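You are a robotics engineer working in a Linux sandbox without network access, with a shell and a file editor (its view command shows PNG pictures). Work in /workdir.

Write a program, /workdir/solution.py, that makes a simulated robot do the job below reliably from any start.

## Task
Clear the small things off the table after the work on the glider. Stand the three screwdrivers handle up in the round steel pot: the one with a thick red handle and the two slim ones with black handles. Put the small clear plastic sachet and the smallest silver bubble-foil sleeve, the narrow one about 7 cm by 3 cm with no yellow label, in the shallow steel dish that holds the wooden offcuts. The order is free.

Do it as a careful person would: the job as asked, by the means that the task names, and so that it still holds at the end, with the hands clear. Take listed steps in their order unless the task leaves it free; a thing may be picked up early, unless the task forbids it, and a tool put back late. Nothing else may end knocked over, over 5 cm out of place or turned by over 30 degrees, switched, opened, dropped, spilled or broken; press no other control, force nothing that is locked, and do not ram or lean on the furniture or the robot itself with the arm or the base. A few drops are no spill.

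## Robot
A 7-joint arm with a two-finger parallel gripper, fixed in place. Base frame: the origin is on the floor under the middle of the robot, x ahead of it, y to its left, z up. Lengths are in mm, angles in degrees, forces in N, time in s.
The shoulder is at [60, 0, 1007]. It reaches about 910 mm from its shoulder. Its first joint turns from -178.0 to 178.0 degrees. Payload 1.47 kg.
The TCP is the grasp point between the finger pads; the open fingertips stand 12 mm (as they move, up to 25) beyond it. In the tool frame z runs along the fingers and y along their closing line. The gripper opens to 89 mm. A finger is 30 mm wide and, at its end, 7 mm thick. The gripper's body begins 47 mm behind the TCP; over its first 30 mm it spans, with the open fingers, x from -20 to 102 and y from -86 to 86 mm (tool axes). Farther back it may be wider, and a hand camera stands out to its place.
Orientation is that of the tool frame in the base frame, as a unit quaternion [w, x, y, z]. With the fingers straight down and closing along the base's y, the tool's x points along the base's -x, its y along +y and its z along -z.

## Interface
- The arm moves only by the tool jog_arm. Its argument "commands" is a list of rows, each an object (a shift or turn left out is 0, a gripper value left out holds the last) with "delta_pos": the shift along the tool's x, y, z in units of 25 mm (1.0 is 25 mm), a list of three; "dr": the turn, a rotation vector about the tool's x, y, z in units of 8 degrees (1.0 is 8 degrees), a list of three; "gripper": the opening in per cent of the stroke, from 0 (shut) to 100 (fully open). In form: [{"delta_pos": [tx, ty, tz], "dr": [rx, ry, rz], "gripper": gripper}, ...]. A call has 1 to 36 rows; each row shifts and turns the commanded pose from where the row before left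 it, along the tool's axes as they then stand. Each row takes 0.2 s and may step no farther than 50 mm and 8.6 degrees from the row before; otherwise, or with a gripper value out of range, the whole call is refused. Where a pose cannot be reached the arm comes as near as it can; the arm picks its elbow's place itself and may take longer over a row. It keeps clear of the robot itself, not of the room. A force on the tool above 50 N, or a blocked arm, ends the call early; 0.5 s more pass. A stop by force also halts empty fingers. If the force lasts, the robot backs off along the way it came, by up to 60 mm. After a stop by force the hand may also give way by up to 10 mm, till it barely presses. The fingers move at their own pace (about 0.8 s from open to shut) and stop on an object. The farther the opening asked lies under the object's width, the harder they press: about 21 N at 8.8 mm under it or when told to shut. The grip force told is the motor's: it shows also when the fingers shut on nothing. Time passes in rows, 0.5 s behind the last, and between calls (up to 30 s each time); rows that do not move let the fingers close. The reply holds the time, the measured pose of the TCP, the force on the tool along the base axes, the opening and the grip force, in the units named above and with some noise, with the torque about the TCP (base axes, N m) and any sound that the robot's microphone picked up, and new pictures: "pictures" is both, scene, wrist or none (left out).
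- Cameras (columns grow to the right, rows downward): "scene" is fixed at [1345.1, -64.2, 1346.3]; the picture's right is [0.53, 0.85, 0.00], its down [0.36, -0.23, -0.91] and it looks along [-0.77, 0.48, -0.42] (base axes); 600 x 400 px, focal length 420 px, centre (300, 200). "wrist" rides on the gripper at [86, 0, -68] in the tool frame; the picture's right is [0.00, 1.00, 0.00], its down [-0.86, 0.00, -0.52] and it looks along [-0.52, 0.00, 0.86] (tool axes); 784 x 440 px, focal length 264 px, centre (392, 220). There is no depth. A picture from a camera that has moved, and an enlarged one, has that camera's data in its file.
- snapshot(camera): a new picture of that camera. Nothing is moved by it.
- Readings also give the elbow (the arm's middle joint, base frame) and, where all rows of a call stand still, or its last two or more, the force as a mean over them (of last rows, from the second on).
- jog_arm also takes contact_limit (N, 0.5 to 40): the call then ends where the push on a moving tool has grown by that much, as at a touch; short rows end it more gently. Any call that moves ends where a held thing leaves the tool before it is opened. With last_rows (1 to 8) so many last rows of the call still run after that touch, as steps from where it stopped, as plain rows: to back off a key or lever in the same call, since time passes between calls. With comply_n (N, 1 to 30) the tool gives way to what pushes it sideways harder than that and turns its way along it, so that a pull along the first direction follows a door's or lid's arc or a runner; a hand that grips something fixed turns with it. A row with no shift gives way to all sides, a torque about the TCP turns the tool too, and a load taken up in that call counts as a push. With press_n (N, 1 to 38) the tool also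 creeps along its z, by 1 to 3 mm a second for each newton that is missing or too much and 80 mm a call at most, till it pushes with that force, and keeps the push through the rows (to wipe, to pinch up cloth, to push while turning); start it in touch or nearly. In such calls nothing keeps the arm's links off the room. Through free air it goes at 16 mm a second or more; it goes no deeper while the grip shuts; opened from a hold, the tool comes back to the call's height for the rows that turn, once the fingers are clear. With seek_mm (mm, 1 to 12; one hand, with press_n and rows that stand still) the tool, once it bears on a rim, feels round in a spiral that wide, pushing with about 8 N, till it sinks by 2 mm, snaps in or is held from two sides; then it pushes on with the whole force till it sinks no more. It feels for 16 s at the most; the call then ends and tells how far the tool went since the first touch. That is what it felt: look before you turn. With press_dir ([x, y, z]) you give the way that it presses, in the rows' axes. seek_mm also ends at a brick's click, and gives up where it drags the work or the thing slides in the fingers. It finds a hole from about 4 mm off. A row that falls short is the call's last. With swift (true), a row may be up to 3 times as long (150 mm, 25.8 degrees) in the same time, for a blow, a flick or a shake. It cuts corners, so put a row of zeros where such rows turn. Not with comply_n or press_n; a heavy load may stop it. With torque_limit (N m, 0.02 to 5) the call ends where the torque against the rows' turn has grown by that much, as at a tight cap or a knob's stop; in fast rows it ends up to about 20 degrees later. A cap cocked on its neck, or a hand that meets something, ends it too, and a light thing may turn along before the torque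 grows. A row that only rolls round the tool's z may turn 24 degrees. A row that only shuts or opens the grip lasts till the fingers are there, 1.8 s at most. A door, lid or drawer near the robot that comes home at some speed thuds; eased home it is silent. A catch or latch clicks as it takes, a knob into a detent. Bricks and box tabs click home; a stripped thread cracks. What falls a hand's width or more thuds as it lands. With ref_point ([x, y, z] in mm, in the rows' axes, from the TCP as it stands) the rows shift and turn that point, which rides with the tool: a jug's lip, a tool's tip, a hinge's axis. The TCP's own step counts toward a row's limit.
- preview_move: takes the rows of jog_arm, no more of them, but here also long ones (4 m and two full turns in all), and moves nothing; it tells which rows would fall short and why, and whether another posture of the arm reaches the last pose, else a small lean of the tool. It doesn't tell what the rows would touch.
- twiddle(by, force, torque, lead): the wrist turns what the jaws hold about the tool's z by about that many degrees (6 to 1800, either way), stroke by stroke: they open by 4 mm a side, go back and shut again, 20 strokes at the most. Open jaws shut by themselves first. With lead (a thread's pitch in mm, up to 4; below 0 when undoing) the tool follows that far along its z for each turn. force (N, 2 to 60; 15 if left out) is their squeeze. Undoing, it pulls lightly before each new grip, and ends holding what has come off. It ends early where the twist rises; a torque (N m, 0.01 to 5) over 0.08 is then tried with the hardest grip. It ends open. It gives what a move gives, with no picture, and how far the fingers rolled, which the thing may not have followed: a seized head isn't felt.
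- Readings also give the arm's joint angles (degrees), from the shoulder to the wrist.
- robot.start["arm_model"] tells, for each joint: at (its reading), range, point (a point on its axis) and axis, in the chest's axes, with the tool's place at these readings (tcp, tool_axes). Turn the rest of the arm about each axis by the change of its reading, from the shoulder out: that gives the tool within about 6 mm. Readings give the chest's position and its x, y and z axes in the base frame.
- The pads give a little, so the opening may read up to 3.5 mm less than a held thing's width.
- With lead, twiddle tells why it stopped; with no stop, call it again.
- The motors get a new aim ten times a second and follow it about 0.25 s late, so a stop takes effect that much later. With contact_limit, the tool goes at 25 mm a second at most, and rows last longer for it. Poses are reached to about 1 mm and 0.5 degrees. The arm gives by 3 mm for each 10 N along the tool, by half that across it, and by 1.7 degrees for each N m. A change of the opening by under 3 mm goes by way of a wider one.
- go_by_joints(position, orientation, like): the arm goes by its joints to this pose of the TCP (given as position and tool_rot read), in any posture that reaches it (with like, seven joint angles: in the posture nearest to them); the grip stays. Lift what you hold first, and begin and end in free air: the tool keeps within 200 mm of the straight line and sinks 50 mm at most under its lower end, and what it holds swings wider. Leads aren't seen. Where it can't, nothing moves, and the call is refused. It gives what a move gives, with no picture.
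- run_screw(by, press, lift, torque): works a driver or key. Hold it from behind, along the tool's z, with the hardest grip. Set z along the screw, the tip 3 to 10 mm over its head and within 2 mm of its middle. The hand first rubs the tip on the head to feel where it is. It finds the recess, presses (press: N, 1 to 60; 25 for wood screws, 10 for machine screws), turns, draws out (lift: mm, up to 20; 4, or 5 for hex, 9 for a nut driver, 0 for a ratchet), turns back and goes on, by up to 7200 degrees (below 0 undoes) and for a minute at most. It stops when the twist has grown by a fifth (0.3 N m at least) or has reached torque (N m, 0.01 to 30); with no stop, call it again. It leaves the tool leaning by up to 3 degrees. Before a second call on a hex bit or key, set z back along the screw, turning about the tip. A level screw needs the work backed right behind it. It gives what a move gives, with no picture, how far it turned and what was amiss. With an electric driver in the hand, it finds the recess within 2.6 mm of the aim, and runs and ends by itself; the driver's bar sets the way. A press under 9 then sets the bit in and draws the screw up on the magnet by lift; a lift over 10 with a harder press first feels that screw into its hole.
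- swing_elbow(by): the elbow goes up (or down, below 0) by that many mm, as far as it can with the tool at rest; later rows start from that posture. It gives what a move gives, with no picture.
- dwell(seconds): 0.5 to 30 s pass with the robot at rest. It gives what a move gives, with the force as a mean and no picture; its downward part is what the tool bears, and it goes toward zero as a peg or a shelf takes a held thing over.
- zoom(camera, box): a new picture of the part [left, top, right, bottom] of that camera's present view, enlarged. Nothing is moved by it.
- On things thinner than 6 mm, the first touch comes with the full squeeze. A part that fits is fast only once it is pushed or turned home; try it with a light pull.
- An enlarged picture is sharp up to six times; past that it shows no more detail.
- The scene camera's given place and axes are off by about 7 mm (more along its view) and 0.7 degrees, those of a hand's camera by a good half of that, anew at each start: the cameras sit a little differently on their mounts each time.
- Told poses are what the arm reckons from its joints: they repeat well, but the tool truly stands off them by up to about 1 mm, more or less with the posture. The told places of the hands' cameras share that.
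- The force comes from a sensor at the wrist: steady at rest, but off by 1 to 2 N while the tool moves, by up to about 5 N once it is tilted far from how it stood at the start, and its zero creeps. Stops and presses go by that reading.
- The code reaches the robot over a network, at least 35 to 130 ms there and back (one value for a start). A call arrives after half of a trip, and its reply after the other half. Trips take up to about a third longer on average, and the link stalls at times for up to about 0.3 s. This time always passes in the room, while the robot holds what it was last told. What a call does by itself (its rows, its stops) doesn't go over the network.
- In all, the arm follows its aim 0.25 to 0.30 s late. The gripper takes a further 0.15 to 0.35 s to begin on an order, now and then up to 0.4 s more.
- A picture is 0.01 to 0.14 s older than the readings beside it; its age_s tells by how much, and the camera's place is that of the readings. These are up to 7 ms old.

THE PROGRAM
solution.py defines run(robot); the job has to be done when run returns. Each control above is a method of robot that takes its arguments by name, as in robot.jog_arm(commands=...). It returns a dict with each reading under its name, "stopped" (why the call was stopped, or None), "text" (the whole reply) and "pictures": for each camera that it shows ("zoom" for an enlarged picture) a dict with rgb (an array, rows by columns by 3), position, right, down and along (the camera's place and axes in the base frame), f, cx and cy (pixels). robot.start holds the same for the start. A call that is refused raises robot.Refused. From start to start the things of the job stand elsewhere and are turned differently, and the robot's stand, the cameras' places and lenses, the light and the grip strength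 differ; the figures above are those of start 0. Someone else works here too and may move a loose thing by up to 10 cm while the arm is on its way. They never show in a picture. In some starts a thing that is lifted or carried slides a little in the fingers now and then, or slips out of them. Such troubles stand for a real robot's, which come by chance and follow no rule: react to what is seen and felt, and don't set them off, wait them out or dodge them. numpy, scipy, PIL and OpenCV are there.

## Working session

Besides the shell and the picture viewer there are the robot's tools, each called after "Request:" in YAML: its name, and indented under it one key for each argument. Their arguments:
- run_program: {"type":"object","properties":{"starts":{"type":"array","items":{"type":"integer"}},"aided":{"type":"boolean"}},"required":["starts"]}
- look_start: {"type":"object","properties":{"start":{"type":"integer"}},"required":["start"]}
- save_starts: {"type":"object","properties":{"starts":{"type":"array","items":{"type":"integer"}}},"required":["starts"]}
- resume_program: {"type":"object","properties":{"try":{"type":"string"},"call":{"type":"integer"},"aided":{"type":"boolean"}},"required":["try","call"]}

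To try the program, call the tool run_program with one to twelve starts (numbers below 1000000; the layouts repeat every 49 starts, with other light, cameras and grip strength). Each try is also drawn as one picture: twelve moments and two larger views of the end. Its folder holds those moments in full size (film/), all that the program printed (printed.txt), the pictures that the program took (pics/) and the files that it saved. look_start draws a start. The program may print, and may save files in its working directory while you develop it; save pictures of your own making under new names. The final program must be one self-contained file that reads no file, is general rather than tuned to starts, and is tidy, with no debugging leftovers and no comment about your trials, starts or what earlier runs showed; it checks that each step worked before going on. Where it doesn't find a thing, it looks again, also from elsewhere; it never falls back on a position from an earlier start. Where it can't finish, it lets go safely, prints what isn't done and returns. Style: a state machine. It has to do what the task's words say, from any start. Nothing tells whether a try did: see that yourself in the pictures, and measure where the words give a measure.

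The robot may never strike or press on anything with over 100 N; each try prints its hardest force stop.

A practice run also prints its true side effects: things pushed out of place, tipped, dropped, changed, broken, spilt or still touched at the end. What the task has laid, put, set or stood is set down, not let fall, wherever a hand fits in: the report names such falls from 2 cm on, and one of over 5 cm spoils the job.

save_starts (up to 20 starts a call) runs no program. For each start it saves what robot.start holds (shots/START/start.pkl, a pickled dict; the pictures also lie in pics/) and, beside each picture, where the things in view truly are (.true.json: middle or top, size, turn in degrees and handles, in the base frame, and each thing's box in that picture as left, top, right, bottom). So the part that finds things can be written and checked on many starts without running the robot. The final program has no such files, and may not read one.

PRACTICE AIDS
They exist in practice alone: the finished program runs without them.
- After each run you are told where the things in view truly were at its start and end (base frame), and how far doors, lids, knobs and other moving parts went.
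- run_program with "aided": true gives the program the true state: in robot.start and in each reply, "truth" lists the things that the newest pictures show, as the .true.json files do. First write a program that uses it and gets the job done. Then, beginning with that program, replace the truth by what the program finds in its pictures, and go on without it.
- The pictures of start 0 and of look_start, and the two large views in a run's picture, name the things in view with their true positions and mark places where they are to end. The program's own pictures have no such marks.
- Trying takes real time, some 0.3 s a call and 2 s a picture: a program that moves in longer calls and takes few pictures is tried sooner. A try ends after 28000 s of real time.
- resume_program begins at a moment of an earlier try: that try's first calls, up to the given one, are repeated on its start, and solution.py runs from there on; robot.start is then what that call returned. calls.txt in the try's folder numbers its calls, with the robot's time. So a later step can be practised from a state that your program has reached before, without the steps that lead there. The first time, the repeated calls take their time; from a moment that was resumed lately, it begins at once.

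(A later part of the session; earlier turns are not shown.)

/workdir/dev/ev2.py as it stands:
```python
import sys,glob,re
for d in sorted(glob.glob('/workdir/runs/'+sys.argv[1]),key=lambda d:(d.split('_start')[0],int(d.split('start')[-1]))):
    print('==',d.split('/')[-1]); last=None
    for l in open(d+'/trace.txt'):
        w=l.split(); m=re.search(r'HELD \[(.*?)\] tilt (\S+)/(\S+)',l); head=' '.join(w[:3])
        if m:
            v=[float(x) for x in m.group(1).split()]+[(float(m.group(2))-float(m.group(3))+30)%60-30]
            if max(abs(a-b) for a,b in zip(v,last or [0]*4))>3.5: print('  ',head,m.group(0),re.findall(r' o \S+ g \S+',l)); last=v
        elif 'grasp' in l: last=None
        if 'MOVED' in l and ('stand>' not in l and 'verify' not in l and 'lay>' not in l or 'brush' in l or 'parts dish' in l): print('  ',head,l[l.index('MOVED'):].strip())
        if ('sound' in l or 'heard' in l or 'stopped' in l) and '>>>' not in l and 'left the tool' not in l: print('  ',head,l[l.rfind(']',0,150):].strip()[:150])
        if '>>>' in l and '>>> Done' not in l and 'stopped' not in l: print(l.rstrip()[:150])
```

Request:
run_program:
  starts: [11,12,19,21,29,31,32,34]
  aided: true

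```text
start 11: the program ran to its end; ended at 383 s after 250 calls; force stops 0; side effects: none; picture: runs/010_start11/film.png
truly, at the start (base frame, mm): hex driver middle [554.0, 441.0, 804.0], turned -151.0 degrees; brush pot middle [627.0, 209.0, 840.0], turned -55.0 degrees; foam model stand middle [726.0, 638.0, 943.0], turned -45.0 degrees; precision screwdriver middle [391.0, 139.0, 804.0], turned -161.0 degrees; flat screwdriver middle [620.0, -51.0, 809.0], turned -42.0 degrees; padded propeller sleeve middle [259.0, 576.0, 804.0], turned 162.0 degrees; parts dish middle [360.0, 347.0, 809.0], turned -45.0 degrees; small spares sachet middle [116.0, 409.0, 802.0], turned -121.0 degrees
truly, at the end (base frame, mm): hex driver middle [631.0, 201.0, 854.0], turned -11.0 degrees; brush pot middle [627.0, 209.0, 840.0], turned -55.0 degrees; foam model stand middle [726.0, 638.0, 943.0], turned -45.0 degrees; precision screwdriver middle [636.0, 213.0, 858.0], turned -18.0 degrees; flat screwdriver middle [630.0, 196.0, 873.0], turned -43.0 degrees; padded propeller sleeve middle [388.0, 351.0, 808.0], turned 110.0 degrees; parts dish middle [362.0, 352.0, 809.0], turned -44.0 degrees; small spares sachet middle [327.0, 361.0, 806.0], turned -109.0 degrees; balsa offcut middle [368.0, 316.0, 810.0], turned -55.0 degrees; balsa offcut middle [360.0, 351.0, 810.0], turned -89.0 degrees; balsa offcut middle [344.0, 383.0, 810.0], turned -124.0 degrees; port aileron middle [524.0, 679.0, 1086.0], turned to 0.0 degrees (shut -18.0, open 18.0); carbon glider wing middle [650.0, 579.0, 1095.0], turned -45.0 degrees
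truly, parts that move: port aileron turns from -18 (shut) to 18 (open) degrees: 0 at the start, 0 to 0 on the way, 0 at the end; starboard aileron turns from -18 (shut) to 18 (open) degrees: 5.5 at the start, 5.5 to 5.5 on the way, 5.5 at the end; checker test button slides from 0 (shut) to 2 (open) mm: -0 at the start, -0 to -0 on the way, -0 at the end; servo tester knob turns from -70 (shut) to 70 (open) degrees: 0 at the start, 0 to 0 on the way, 0 at the end; top table drawer unit drawer slides from 0 (shut) to 445 (open) mm: 0 at the start, 0 to 0 on the way, 0 at the end
The clear sachet does not show in the steel dish; looking for it.
The clear sachet is not where it was seen; looking again.

start 12: the program ran to its end; ended at 372 s after 245 calls; force stops 0; side effects: none; picture: runs/010_start12/film.png
truly, at the start (base frame, mm): hex driver middle [519.0, 476.0, 804.0], turned -151.0 degrees; brush pot middle [614.0, 201.0, 840.0], turned 11.0 degrees; foam model stand middle [691.0, 674.0, 943.0], turned -45.0 degrees; precision screwdriver middle [474.0, -28.0, 804.0], turned 137.0 degrees; flat screwdriver middle [471.0, 126.0, 809.0], turned 58.0 degrees; padded propeller sleeve middle [198.0, 546.0, 804.0], turned 56.0 degrees; parts dish middle [325.0, 382.0, 809.0], turned -45.0 degrees; balsa offcut middle [337.0, 350.0, 810.0], turned -65.0 degrees; balsa offcut middle [322.0, 382.0, 810.0], turned -95.0 degrees; balsa offcut middle [307.0, 414.0, 810.0], turned -125.0 degrees; starboard aileron middle [711.0, 488.0, 1086.0], turned to 5.5 degrees (shut -18.0, open 18.0); carbon glider wing middle [614.0, 615.0, 1095.0], turned -45.0 degrees; port aileron middle [489.0, 714.0, 1086.0], turned to 0.0 degrees (shut -18.0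, open 18.0)
truly, at the end (base frame, mm): hex driver middle [612.0, 193.0, 854.0], turned -49.0 degrees; brush pot middle [614.0, 201.0, 840.0], turned 11.0 degrees; foam model stand middle [691.0, 674.0, 943.0], turned -45.0 degrees; precision screwdriver middle [622.0, 198.0, 858.0], turned -54.0 degrees; flat screwdriver middle [616.0, 196.0, 875.0], turned -48.0 degrees; padded propeller sleeve middle [355.0, 385.0, 808.0], turned 121.0 degrees; parts dish middle [324.0, 384.0, 809.0], turned -46.0 degrees; small spares sachet middle [283.0, 391.0, 806.0], turned 77.0 degrees; balsa offcut middle [335.0, 352.0, 810.0], turned -65.0 degrees; balsa offcut middle [321.0, 384.0, 810.0], turned -95.0 degrees; balsa offcut middle [306.0, 416.0, 810.0], turned -126.0 degrees; port aileron middle [489.0, 714.0, 1086.0], turned to 0.0 degrees (shut -18.0, open 18.0); carbon glider wing middle [614.0, 615.0, 1095.0], turned -45.0 degrees
truly, parts that move: starboard aileron turns from -18 (shut) to 18 (open) degrees: 5.5 at the start, 5.5 to 5.5 on the way, 5.5 at the end; port aileron turns from -18 (shut) to 18 (open) degrees: 0 at the start, 0 to 0 on the way, 0 at the end; checker test button slides from 0 (shut) to 2 (open) mm: -0 at the start, -0 to -0 on the way, -0 at the end; servo tester knob turns from -70 (shut) to 70 (open) degrees: 0 at the start, 0 to 0 on the way, 0 at the end
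approach: the red screwdriver no longer shows in its place

start 19: the program ran to its end; ended at 506 s after 353 calls; force stops 0; side effects: none; picture: runs/010_start19/film.png
truly, at the start (base frame, mm): hex driver middle [589.0, 406.0, 804.0], turned -151.0 degrees; brush pot middle [576.0, 186.0, 840.0], turned -39.0 degrees; foam model stand middle [761.0, 603.0, 943.0], turned -45.0 degrees; precision screwdriver middle [759.0, 98.0, 804.0], turned -116.0 degrees; flat screwdriver middle [605.0, -23.0, 809.0], turned 73.0 degrees; padded propeller sleeve middle [322.0, 507.0, 804.0], turned 172.0 degrees; parts dish middle [396.0, 311.0, 809.0], turned -45.0 degrees; small spares sachet middle [221.0, 319.0, 802.0], turned 11.0 degrees; balsa offcut middle [408.0, 279.0, 810.0], turned -65.0 degrees; balsa offcut middle [393.0, 311.0, 810.0], turned -95.0 degrees; balsa offcut middle [378.0, 343.0, 810.0], turned -125.0 degrees
truly, at the end (base frame, mm): hex driver middle [576.0, 177.0, 854.0], turned -42.0 degrees; brush pot middle [576.0, 186.0, 840.0], turned -39.0 degrees; foam model stand middle [761.0, 603.0, 943.0], turned -45.0 degrees; precision screwdriver middle [585.0, 185.0, 858.0], turned -46.0 degrees; flat screwdriver middle [579.0, 182.0, 875.0], turned -49.0 degrees; padded propeller sleeve middle [426.0, 313.0, 808.0], turned 112.0 degrees; parts dish middle [396.0, 311.0, 809.0], turned -45.0 degrees; small spares sachet middle [360.0, 325.0, 806.0], turned -95.0 degrees; balsa offcut middle [408.0, 280.0, 810.0], turned -65.0 degrees; balsa offcut middle [393.0, 311.0, 810.0], turned -95.0 degrees; balsa offcut middle [378.0, 343.0, 810.0], turned -125.0 degrees; port aileron middle [559.0, 644.0, 1086.0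], turned to 0.0 degrees (shut -18.0, open 18.0); carbon glider wing middle [685.0, 544.0, 1095.0], turned -45.0 degrees
truly, parts that move: port aileron turns from -18 (shut) to 18 (open) degrees: 0 at the start, 0 to 0 on the way, 0 at the end; starboard aileron turns from -18 (shut) to 18 (open) degrees: 5.5 at the start, 5.5 to 5.5 on the way, 5.5 at the end; checker test button slides from 0 (shut) to 2 (open) mm: -0 at the start, -0 to -0 on the way, -0 at the end; servo tester knob turns from -70 (shut) to 70 (open) degrees: 0 at the start, 0 to 0 on the way, 0 at the end
grasp: the all-black screwdriver no longer shows in its place
The clear sachet does not show in the steel dish; looking for it.
The clear sachet is not where it was seen; looking again.
The clear sachet does not show in the steel dish; looking for it.
The clear sachet is not where it was seen; looking again.
The clear sachet does not show in the steel dish; looking for it.
The clear sachet is not where it was seen; looking again.

start 21: the program ran to its end; ended at 276 s after 181 calls; force stops 0; side effects: none; picture: runs/010_start21/film.png
truly, at the start (base frame, mm): hex driver middle [554.0, 512.0, 804.0], turned -151.0 degrees; brush pot middle [528.0, 273.0, 840.0], turned -3.0 degrees; foam model stand middle [726.0, 709.0, 943.0], turned -45.0 degrees; precision screwdriver middle [550.0, 147.0, 804.0], turned -149.0 degrees; flat screwdriver middle [503.0, -38.0, 809.0], turned 148.0 degrees; padded propeller sleeve middle [355.0, 564.0, 804.0], turned -16.0 degrees; parts dish middle [361.0, 417.0, 809.0], turned -45.0 degrees; small spares sachet middle [169.0, 563.0, 802.0], turned -36.0 degrees
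truly, at the end (base frame, mm): hex driver middle [534.0, 282.0, 855.0], turned 118.0 degrees; brush pot middle [528.0, 273.0, 840.0], turned -3.0 degrees; foam model stand middle [726.0, 709.0, 943.0], turned -45.0 degrees; precision screwdriver middle [525.0, 281.0, 858.0], turned 126.0 degrees; flat screwdriver middle [528.0, 271.0, 881.0], turned 102.0 degrees; padded propeller sleeve middle [392.0, 414.0, 808.0], turned 110.0 degrees; parts dish middle [361.0, 417.0, 809.0], turned -45.0 degrees; small spares sachet middle [330.0, 428.0, 806.0], turned -101.0 degrees; balsa offcut middle [373.0, 385.0, 810.0], turned -64.0 degrees; balsa offcut middle [358.0, 417.0, 810.0], turned -95.0 degrees; balsa offcut middle [344.0, 450.0, 810.0], turned -125.0 degrees
truly, parts that move: starboard aileron turns from -18 (shut) to 18 (open) degrees: 5.5 at the start, 5.5 to 5.5 on the way, 5.5 at the end; port pushrod slides from -3 (shut) to 3 (open) mm: -0 at the start, -0 to -0 on the way, -0 at the end; port aileron turns from -18 (shut) to 18 (open) degrees: 0 at the start, 0 to 0 on the way, 0 at the end

start 29: the program ran to its end; ended at 349 s after 225 calls; force stops 0; side effects: none; picture: runs/010_start29/film.png
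truly, at the start (base frame, mm): hex driver middle [653.0, -130.0, 804.0], turned 164.0 degrees; brush pot middle [537.0, -274.0, 840.0], turned 141.0 degrees; foam model stand middle [915.0, -113.0, 943.0], turned -90.0 degrees; precision screwdriver middle [311.0, -227.0, 804.0], turned 94.0 degrees; flat screwdriver middle [369.0, -261.0, 809.0], turned 106.0 degrees; padded propeller sleeve middle [538.0, 123.0, 804.0], turned -157.0 degrees; parts dish middle [450.0, -60.0, 809.0], turned -90.0 degrees; small spares sachet middle [321.0, 14.0, 802.0], turned 168.0 degrees; balsa offcut middle [448.0, -58.0, 810.0], turned -140.0 degrees; balsa offcut middle [460.0, -25.0, 810.0], turned -170.0 degrees; balsa offcut middle [436.0, -91.0, 810.0], turned -110.0 degrees; port aileron middle [801.0, 59.0, 1086.0], turned to 0.0 degrees (shut -18.0, open 18.0); carbon glider wing middle [819.0, -100.0, 1095.0], turned -90.0 degrees; port servo lead middle [830.0, -124.0, 1096.0]
truly, at the end (base frame, mm): hex driver middle [531.0, -280.0, 854.0], turned -80.0 degrees; brush pot middle [537.0, -274.0, 840.0], turned 141.0 degrees; foam model stand middle [915.0, -113.0, 943.0], turned -90.0 degrees; precision screwdriver middle [544.0, -281.0, 858.0], turned -90.0 degrees; flat screwdriver middle [537.0, -280.0, 875.0], turned -93.0 degrees; padded propeller sleeve middle [472.0, -77.0, 808.0], turned 60.0 degrees; parts dish middle [453.0, -56.0, 809.0], turned -91.0 degrees; small spares sachet middle [435.0, -23.0, 806.0], turned -158.0 degrees; balsa offcut middle [452.0, -56.0, 810.0], turned -134.0 degrees; balsa offcut middle [433.0, -87.0, 810.0], turned -100.0 degrees; balsa offcut middle [463.0, -22.0, 810.0], turned -171.0 degrees; port aileron middle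 [801.0, 59.0, 1086.0], turned to 0.0 degrees (shut -18.0, open 18.0); carbon glider wing middle [819.0, -100.0, 1095.0], turned -90.0 degrees; port servo lead middle [830.0, -124.0, 1096.0]; starboard servo lead middle [837.0, -138.0, 1093.0]; starboard aileron middle [798.0, -259.0, 1086.0], turned to 5.5 degrees (shut -18.0, open 18.0)
truly, parts that move: port aileron turns from -18 (shut) to 18 (open) degrees: 0 at the start, 0 to 0 on the way, 0 at the end; starboard aileron turns from -18 (shut) to 18 (open) degrees: 5.5 at the start, 5.5 to 5.5 on the way, 5.5 at the end; servo tester knob turns from -70 (shut) to 70 (open) degrees: 0 at the start, 0 to 0 on the way, 0 at the end; servo tester switch slides from 0 (shut) to 12 (open) mm: 0 at the start, 0 to 0 on the way, 0 at the end

start 31: the program ran to its end; ended at 355 s after 235 calls; force stops 0; side effects: none; picture: runs/010_start31/film.png
truly, at the start (base frame, mm): hex driver middle [589.0, 476.0, 804.0], turned -151.0 degrees; brush pot middle [691.0, 181.0, 840.0], turned 118.0 degrees; foam model stand middle [761.0, 674.0, 943.0], turned -45.0 degrees; precision screwdriver middle [788.0, 131.0, 804.0], turned 7.0 degrees; flat screwdriver middle [599.0, -20.0, 809.0], turned -40.0 degrees; padded propeller sleeve middle [348.0, 540.0, 804.0], turned -7.0 degrees; parts dish middle [396.0, 382.0, 809.0], turned -45.0 degrees; balsa offcut middle [408.0, 350.0, 810.0], turned -65.0 degrees; balsa offcut middle [393.0, 382.0, 810.0], turned -95.0 degrees; balsa offcut middle [378.0, 414.0, 810.0], turned -125.0 degrees
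truly, at the end (base frame, mm): hex driver middle [692.0, 172.0, 854.0], turned -28.0 degrees; brush pot middle [691.0, 181.0, 840.0], turned 118.0 degrees; foam model stand middle [761.0, 674.0, 943.0], turned -45.0 degrees; precision screwdriver middle [700.0, 182.0, 858.0], turned -27.0 degrees; flat screwdriver middle [696.0, 177.0, 875.0], turned -29.0 degrees; padded propeller sleeve middle [424.0, 381.0, 808.0], turned 106.0 degrees; parts dish middle [394.0, 383.0, 809.0], turned -45.0 degrees; small spares sachet middle [352.0, 391.0, 806.0], turned 84.0 degrees; balsa offcut middle [406.0, 351.0, 810.0], turned -63.0 degrees; balsa offcut middle [391.0, 383.0, 810.0], turned -95.0 degrees; balsa offcut middle [377.0, 415.0, 810.0], turned -125.0 degrees
truly, parts that move: starboard aileron turns from -18 (shut) to 18 (open) degrees: 5.5 at the start, 5.5 to 5.5 on the way, 5.5 at the end; checker test button slides from 0 (shut) to 2 (open) mm: -0 at the start, -0 to -0 on the way, -0 at the end; charger mode dial turns from -35 (shut) to 35 (open) degrees: -35 at the start, -35 to -35 on the way, -35 at the end; charger current dial turns from -35 (shut) to 35 (open) degrees: -35 at the start, -35 to -35 on the way, -35 at the end; port aileron turns from -18 (shut) to 18 (open) degrees: 0 at the start, 0 to 0 on the way, 0 at the end; servo tester knob turns from -70 (shut) to 70 (open) degrees: 0 at the start, 0 to 0 on the way, 0 at the end

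start 32: the program ran to its end; ended at 335 s after 205 calls; force stops 0; side effects: none; picture: runs/010_start32/film.png
truly, at the start (base frame, mm): hex driver middle [654.0, -80.0, 804.0], turned 164.0 degrees; brush pot middle [508.0, -192.0, 840.0], turned 120.0 degrees; foam model stand middle [915.0, -63.0, 943.0], turned -90.0 degrees; precision screwdriver middle [586.0, -359.0, 804.0], turned -100.0 degrees; flat screwdriver middle [297.0, -255.0, 809.0], turned -151.0 degrees; padded propeller sleeve middle [498.0, 154.0, 804.0], turned -86.0 degrees; parts dish middle [450.0, -10.0, 809.0], turned -90.0 degrees; small spares sachet middle [257.0, 104.0, 802.0], turned 23.0 degrees; balsa offcut middle [460.0, 25.0, 810.0], turned -170.0 degrees; balsa offcut middle [448.0, -8.0, 810.0], turned -140.0 degrees; balsa offcut middle [436.0, -41.0, 810.0], turned -110.0 degrees; port aileron middle [801.0, 109.0, 1086.0], turned to 0.0 degrees (shut -18.0, open 18.0)
truly, at the end (base frame, mm): hex driver middle [503.0, -199.0, 854.0], turned -79.0 degrees; brush pot middle [508.0, -192.0, 840.0], turned 120.0 degrees; foam model stand middle [915.0, -63.0, 943.0], turned -90.0 degrees; precision screwdriver middle [516.0, -199.0, 858.0], turned -86.0 degrees; flat screwdriver middle [508.0, -198.0, 875.0], turned -89.0 degrees; padded propeller sleeve middle [476.0, -33.0, 808.0], turned 68.0 degrees; parts dish middle [454.0, -10.0, 809.0], turned -89.0 degrees; small spares sachet middle [428.0, 24.0, 806.0], turned 39.0 degrees; balsa offcut middle [452.0, -8.0, 810.0], turned -139.0 degrees; balsa offcut middle [463.0, 25.0, 810.0], turned -169.0 degrees; balsa offcut middle [434.0, -41.0, 810.0], turned -97.0 degrees; port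 aileron middle [801.0, 109.0, 1086.0], turned to 0.0 degrees (shut -18.0, open 18.0); carbon glider wing middle [819.0, -50.0, 1095.0], turned -90.0 degrees; starboard aileron middle [798.0, -209.0, 1086.0], turned to 5.5 degrees (shut -18.0, open 18.0); padded wing sleeve middle [716.0, -24.0, 806.0], turned -90.0 degrees; padded tail sleeve middle [735.0, 112.0, 805.0], turned -90.0 degrees
truly, parts that move: port aileron turns from -18 (shut) to 18 (open) degrees: 0 at the start, 0 to 0 on the way, 0 at the end; servo tester knob turns from -70 (shut) to 70 (open) degrees: 0 at the start, 0 to 0 on the way, 0 at the end; second folding propeller half turns from 0 (shut) to 85 (open) degrees: -0 at the start, -0 to -0 on the way, -0 at the end; starboard aileron turns from -18 (shut) to 18 (open) degrees: 5.5 at the start, 5.5 to 5.5 on the way, 5.5 at the end

start 34: the program ran to its end; ended at 305 s after 205 calls; force stops 0; side effects: none; picture: runs/010_start34/film.png
truly, at the start (base frame, mm): hex driver middle [519.0, 476.0, 804.0], turned -151.0 degrees; brush pot middle [529.0, 344.0, 840.0], turned -29.0 degrees; foam model stand middle [691.0, 673.0, 943.0], turned -45.0 degrees; precision screwdriver middle [625.0, -27.0, 804.0], turned 100.0 degrees; flat screwdriver middle [390.0, 274.0, 809.0], turned -141.0 degrees; padded propeller sleeve middle [260.0, 498.0, 804.0], turned 91.0 degrees; parts dish middle [325.0, 382.0, 809.0], turned -45.0 degrees; small spares sachet middle [118.0, 291.0, 802.0], turned -68.0 degrees; balsa offcut middle [308.0, 414.0, 810.0], turned -125.0 degrees; balsa offcut middle [322.0, 382.0, 810.0], turned -95.0 degrees; balsa offcut middle [337.0, 350.0, 810.0], turned -65.0 degrees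; port aileron middle [489.0, 714.0, 1086.0], turned to 0.0 degrees (shut -18.0, open 18.0)
truly, at the end (base frame, mm): hex driver middle [527.0, 356.0, 855.0], turned 158.0 degrees; brush pot middle [529.0, 344.0, 840.0], turned -29.0 degrees; foam model stand middle [691.0, 673.0, 943.0], turned -45.0 degrees; precision screwdriver middle [534.0, 351.0, 858.0], turned 90.0 degrees; flat screwdriver middle [532.0, 325.0, 878.0], turned -78.0 degrees; padded propeller sleeve middle [353.0, 382.0, 808.0], turned 105.0 degrees; parts dish middle [322.0, 385.0, 809.0], turned -46.0 degrees; small spares sachet middle [290.0, 393.0, 806.0], turned -110.0 degrees; balsa offcut middle [334.0, 352.0, 810.0], turned -65.0 degrees; balsa offcut middle [321.0, 384.0, 810.0], turned -90.0 degrees; balsa offcut middle [305.0, 417.0, 810.0], turned -126.0 degrees; port aileron middle [489.0, 714.0, 1086.0], turned to 0.0 degrees (shut -18.0, open 18.0); port servo lead middle [640.0, 606.0, 1096.0]; carbon glider wing middle [614.0, 614.0, 1095.0], turned -45.0 degrees
truly, parts that move: port aileron turns from -18 (shut) to 18 (open) degrees: 0 at the start, 0 to 0 on the way, 0 at the end; starboard aileron turns from -18 (shut) to 18 (open) degrees: 5.5 at the start, 5.5 to 5.5 on the way, 5.5 at the end; checker test button slides from 0 (shut) to 2 (open) mm: -0 at the start, -0 to -0 on the way, -0 at the end
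grasp: the steel-capped black screwdriver no longer shows in its place
```

```bash
cd /workdir && python3 dev/ev2.py '010*' | cut -c1-150
```

```text
== 010_start11
   175 t284 lay>shift>move HELD [-4 -3 -0] tilt 0/0 [' o 24.4 g 11.0']
   176 t285 lay>grip MOVED padded propeller sleeve [2 1 -5] tilt 0 MOVED parts dish [3 2 0] tilt 0
   196 t314 grasp>shift>move HELD [4 0 -1] tilt 0/0 [' o 28.7 g 16.6']
   204 t327 lay>grip MOVED padded propeller sleeve [-3 3 0] tilt 0 MOVED parts dish [-2 3 0] tilt 0 MOVED small spares sachet [-2 3 -4] tilt 0
   >>> The clear sachet does not show in the steel dish; looking for it.
   >>> The clear sachet is not where it was seen; looking again.
== 010_start12
   104 t166 grasp>shift>move HELD [6 -0 0] tilt 0/0 [' o 18.0 g 28.3']
   119 t190 approach>travel MOVED flat screwdriver [83 -23 0] tilt 0
   >>> approach: the red screwdriver no longer shows in its place
   143 t220 grasp>shift>move HELD [5 -1 0] tilt 1/0 [' o 18.0 g 28.3']
== 010_start19
   41 t64 grasp>move MOVED hex driver [-54 -31 0] tilt 0
   >>> grasp: the all-black screwdriver no longer shows in its place
   128 t198 grasp>shift>move HELD [6 -0 -1] tilt 0/0 [' o 18.1 g 27.4']
   184 t285 grasp>shift>move HELD [-4 -2 -1] tilt 1/0 [' o 24.4 g 7.2']
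   >>> The clear sachet does not show in the steel dish; looking for it.
   >>> The clear sachet is not where it was seen; looking again.
   >>> The clear sachet does not show in the steel dish; looking for it.
   >>> The clear sachet is not where it was seen; looking again.
   >>> The clear sachet does not show in the steel dish; looking for it.
   >>> The clear sachet is not where it was seen; looking again.
== 010_start21
   166 t256 grasp>shift>move HELD [4 3 -2] tilt 0/0 [' o 28.8 g 16.4']
== 010_start29
   74 t118 grasp>shift>move HELD [4 -0 -2] tilt 1/0 [' o 8.2 g 27.7']
   126 t202 grasp>shift>move HELD [6 0 -1] tilt 0/0 [' o 18.2 g 27.6']
   182 t288 grasp>shift>move HELD [-4 -2 1] tilt 1/0 [' o 24.4 g 10.7']
   190 t303 lay>grip MOVED padded propeller sleeve [1 -1 -6] tilt 0 MOVED parts dish [4 -1 0] tilt 0
   210 t329 grasp>shift>move HELD [4 0 -0] tilt 1/0 [' o 28.7 g 15.1']
   218 t341 lay>grip MOVED padded propeller sleeve [-1 4 0] tilt 0 MOVED parts dish [-1 5 0] tilt 0 MOVED small spares sachet [-1 4 -6] tilt 0
== 010_start31
== 010_start32
   170 t285 lay>grip MOVED padded propeller sleeve [3 0 -6] tilt 0 MOVED parts dish [4 -1 0] tilt 0
== 010_start34
   71 t110 grasp>move MOVED precision screwdriver [89 -7 0] tilt 0
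   >>> grasp: the steel-capped black screwdriver no longer shows in its place
   125 t189 grasp>shift>move HELD [-2 0 4] tilt 5/0 [' o 17.9 g 28.5']
   190 t283 grasp>shift>move HELD [4 2 -0] tilt 0/0 [' o 28.9 g 14.3']
   198 t297 lay>grip MOVED padded propeller sleeve [-3 2 0] tilt 0 MOVED parts dish [-3 3 0] tilt 0
```

```bash
cd /workdir; ls; ls src dev; wc -l src/*.py; cat build.sh
```

```text
__pycache__
build.sh
dev
pics
runs
shots
solution.py
src
src_v1
start0
dev:
a.png
base.py
cal.py
cl.py
df.py
dp.py
ed.py
ev.py
ev2.py
f.py
k.py
lib.py
m.py
m0.png
m12.png
m18.png
m6.png
pc.py
pk.py
s0.png
sp.py
spy.py
tab.py

src:
1_head.py
2_vision.py
3_hold.py
4_space.py
5_arm.py
6_job.py
  147 src/1_head.py
  499 src/2_vision.py
   35 src/3_hold.py
  106 src/4_space.py
  111 src/5_arm.py
  516 src/6_job.py
 1414 total
#!/bin/bash
# ./build.sh [dev]  : concatenates src/ into solution.py; "dev" appends the logging spy
cd /workdir; cat src/[0-9]_*.py > solution.py
[ "$1" = dev ] && cat dev/spy.py >> solution.py
python3 -m py_compile solution.py
```

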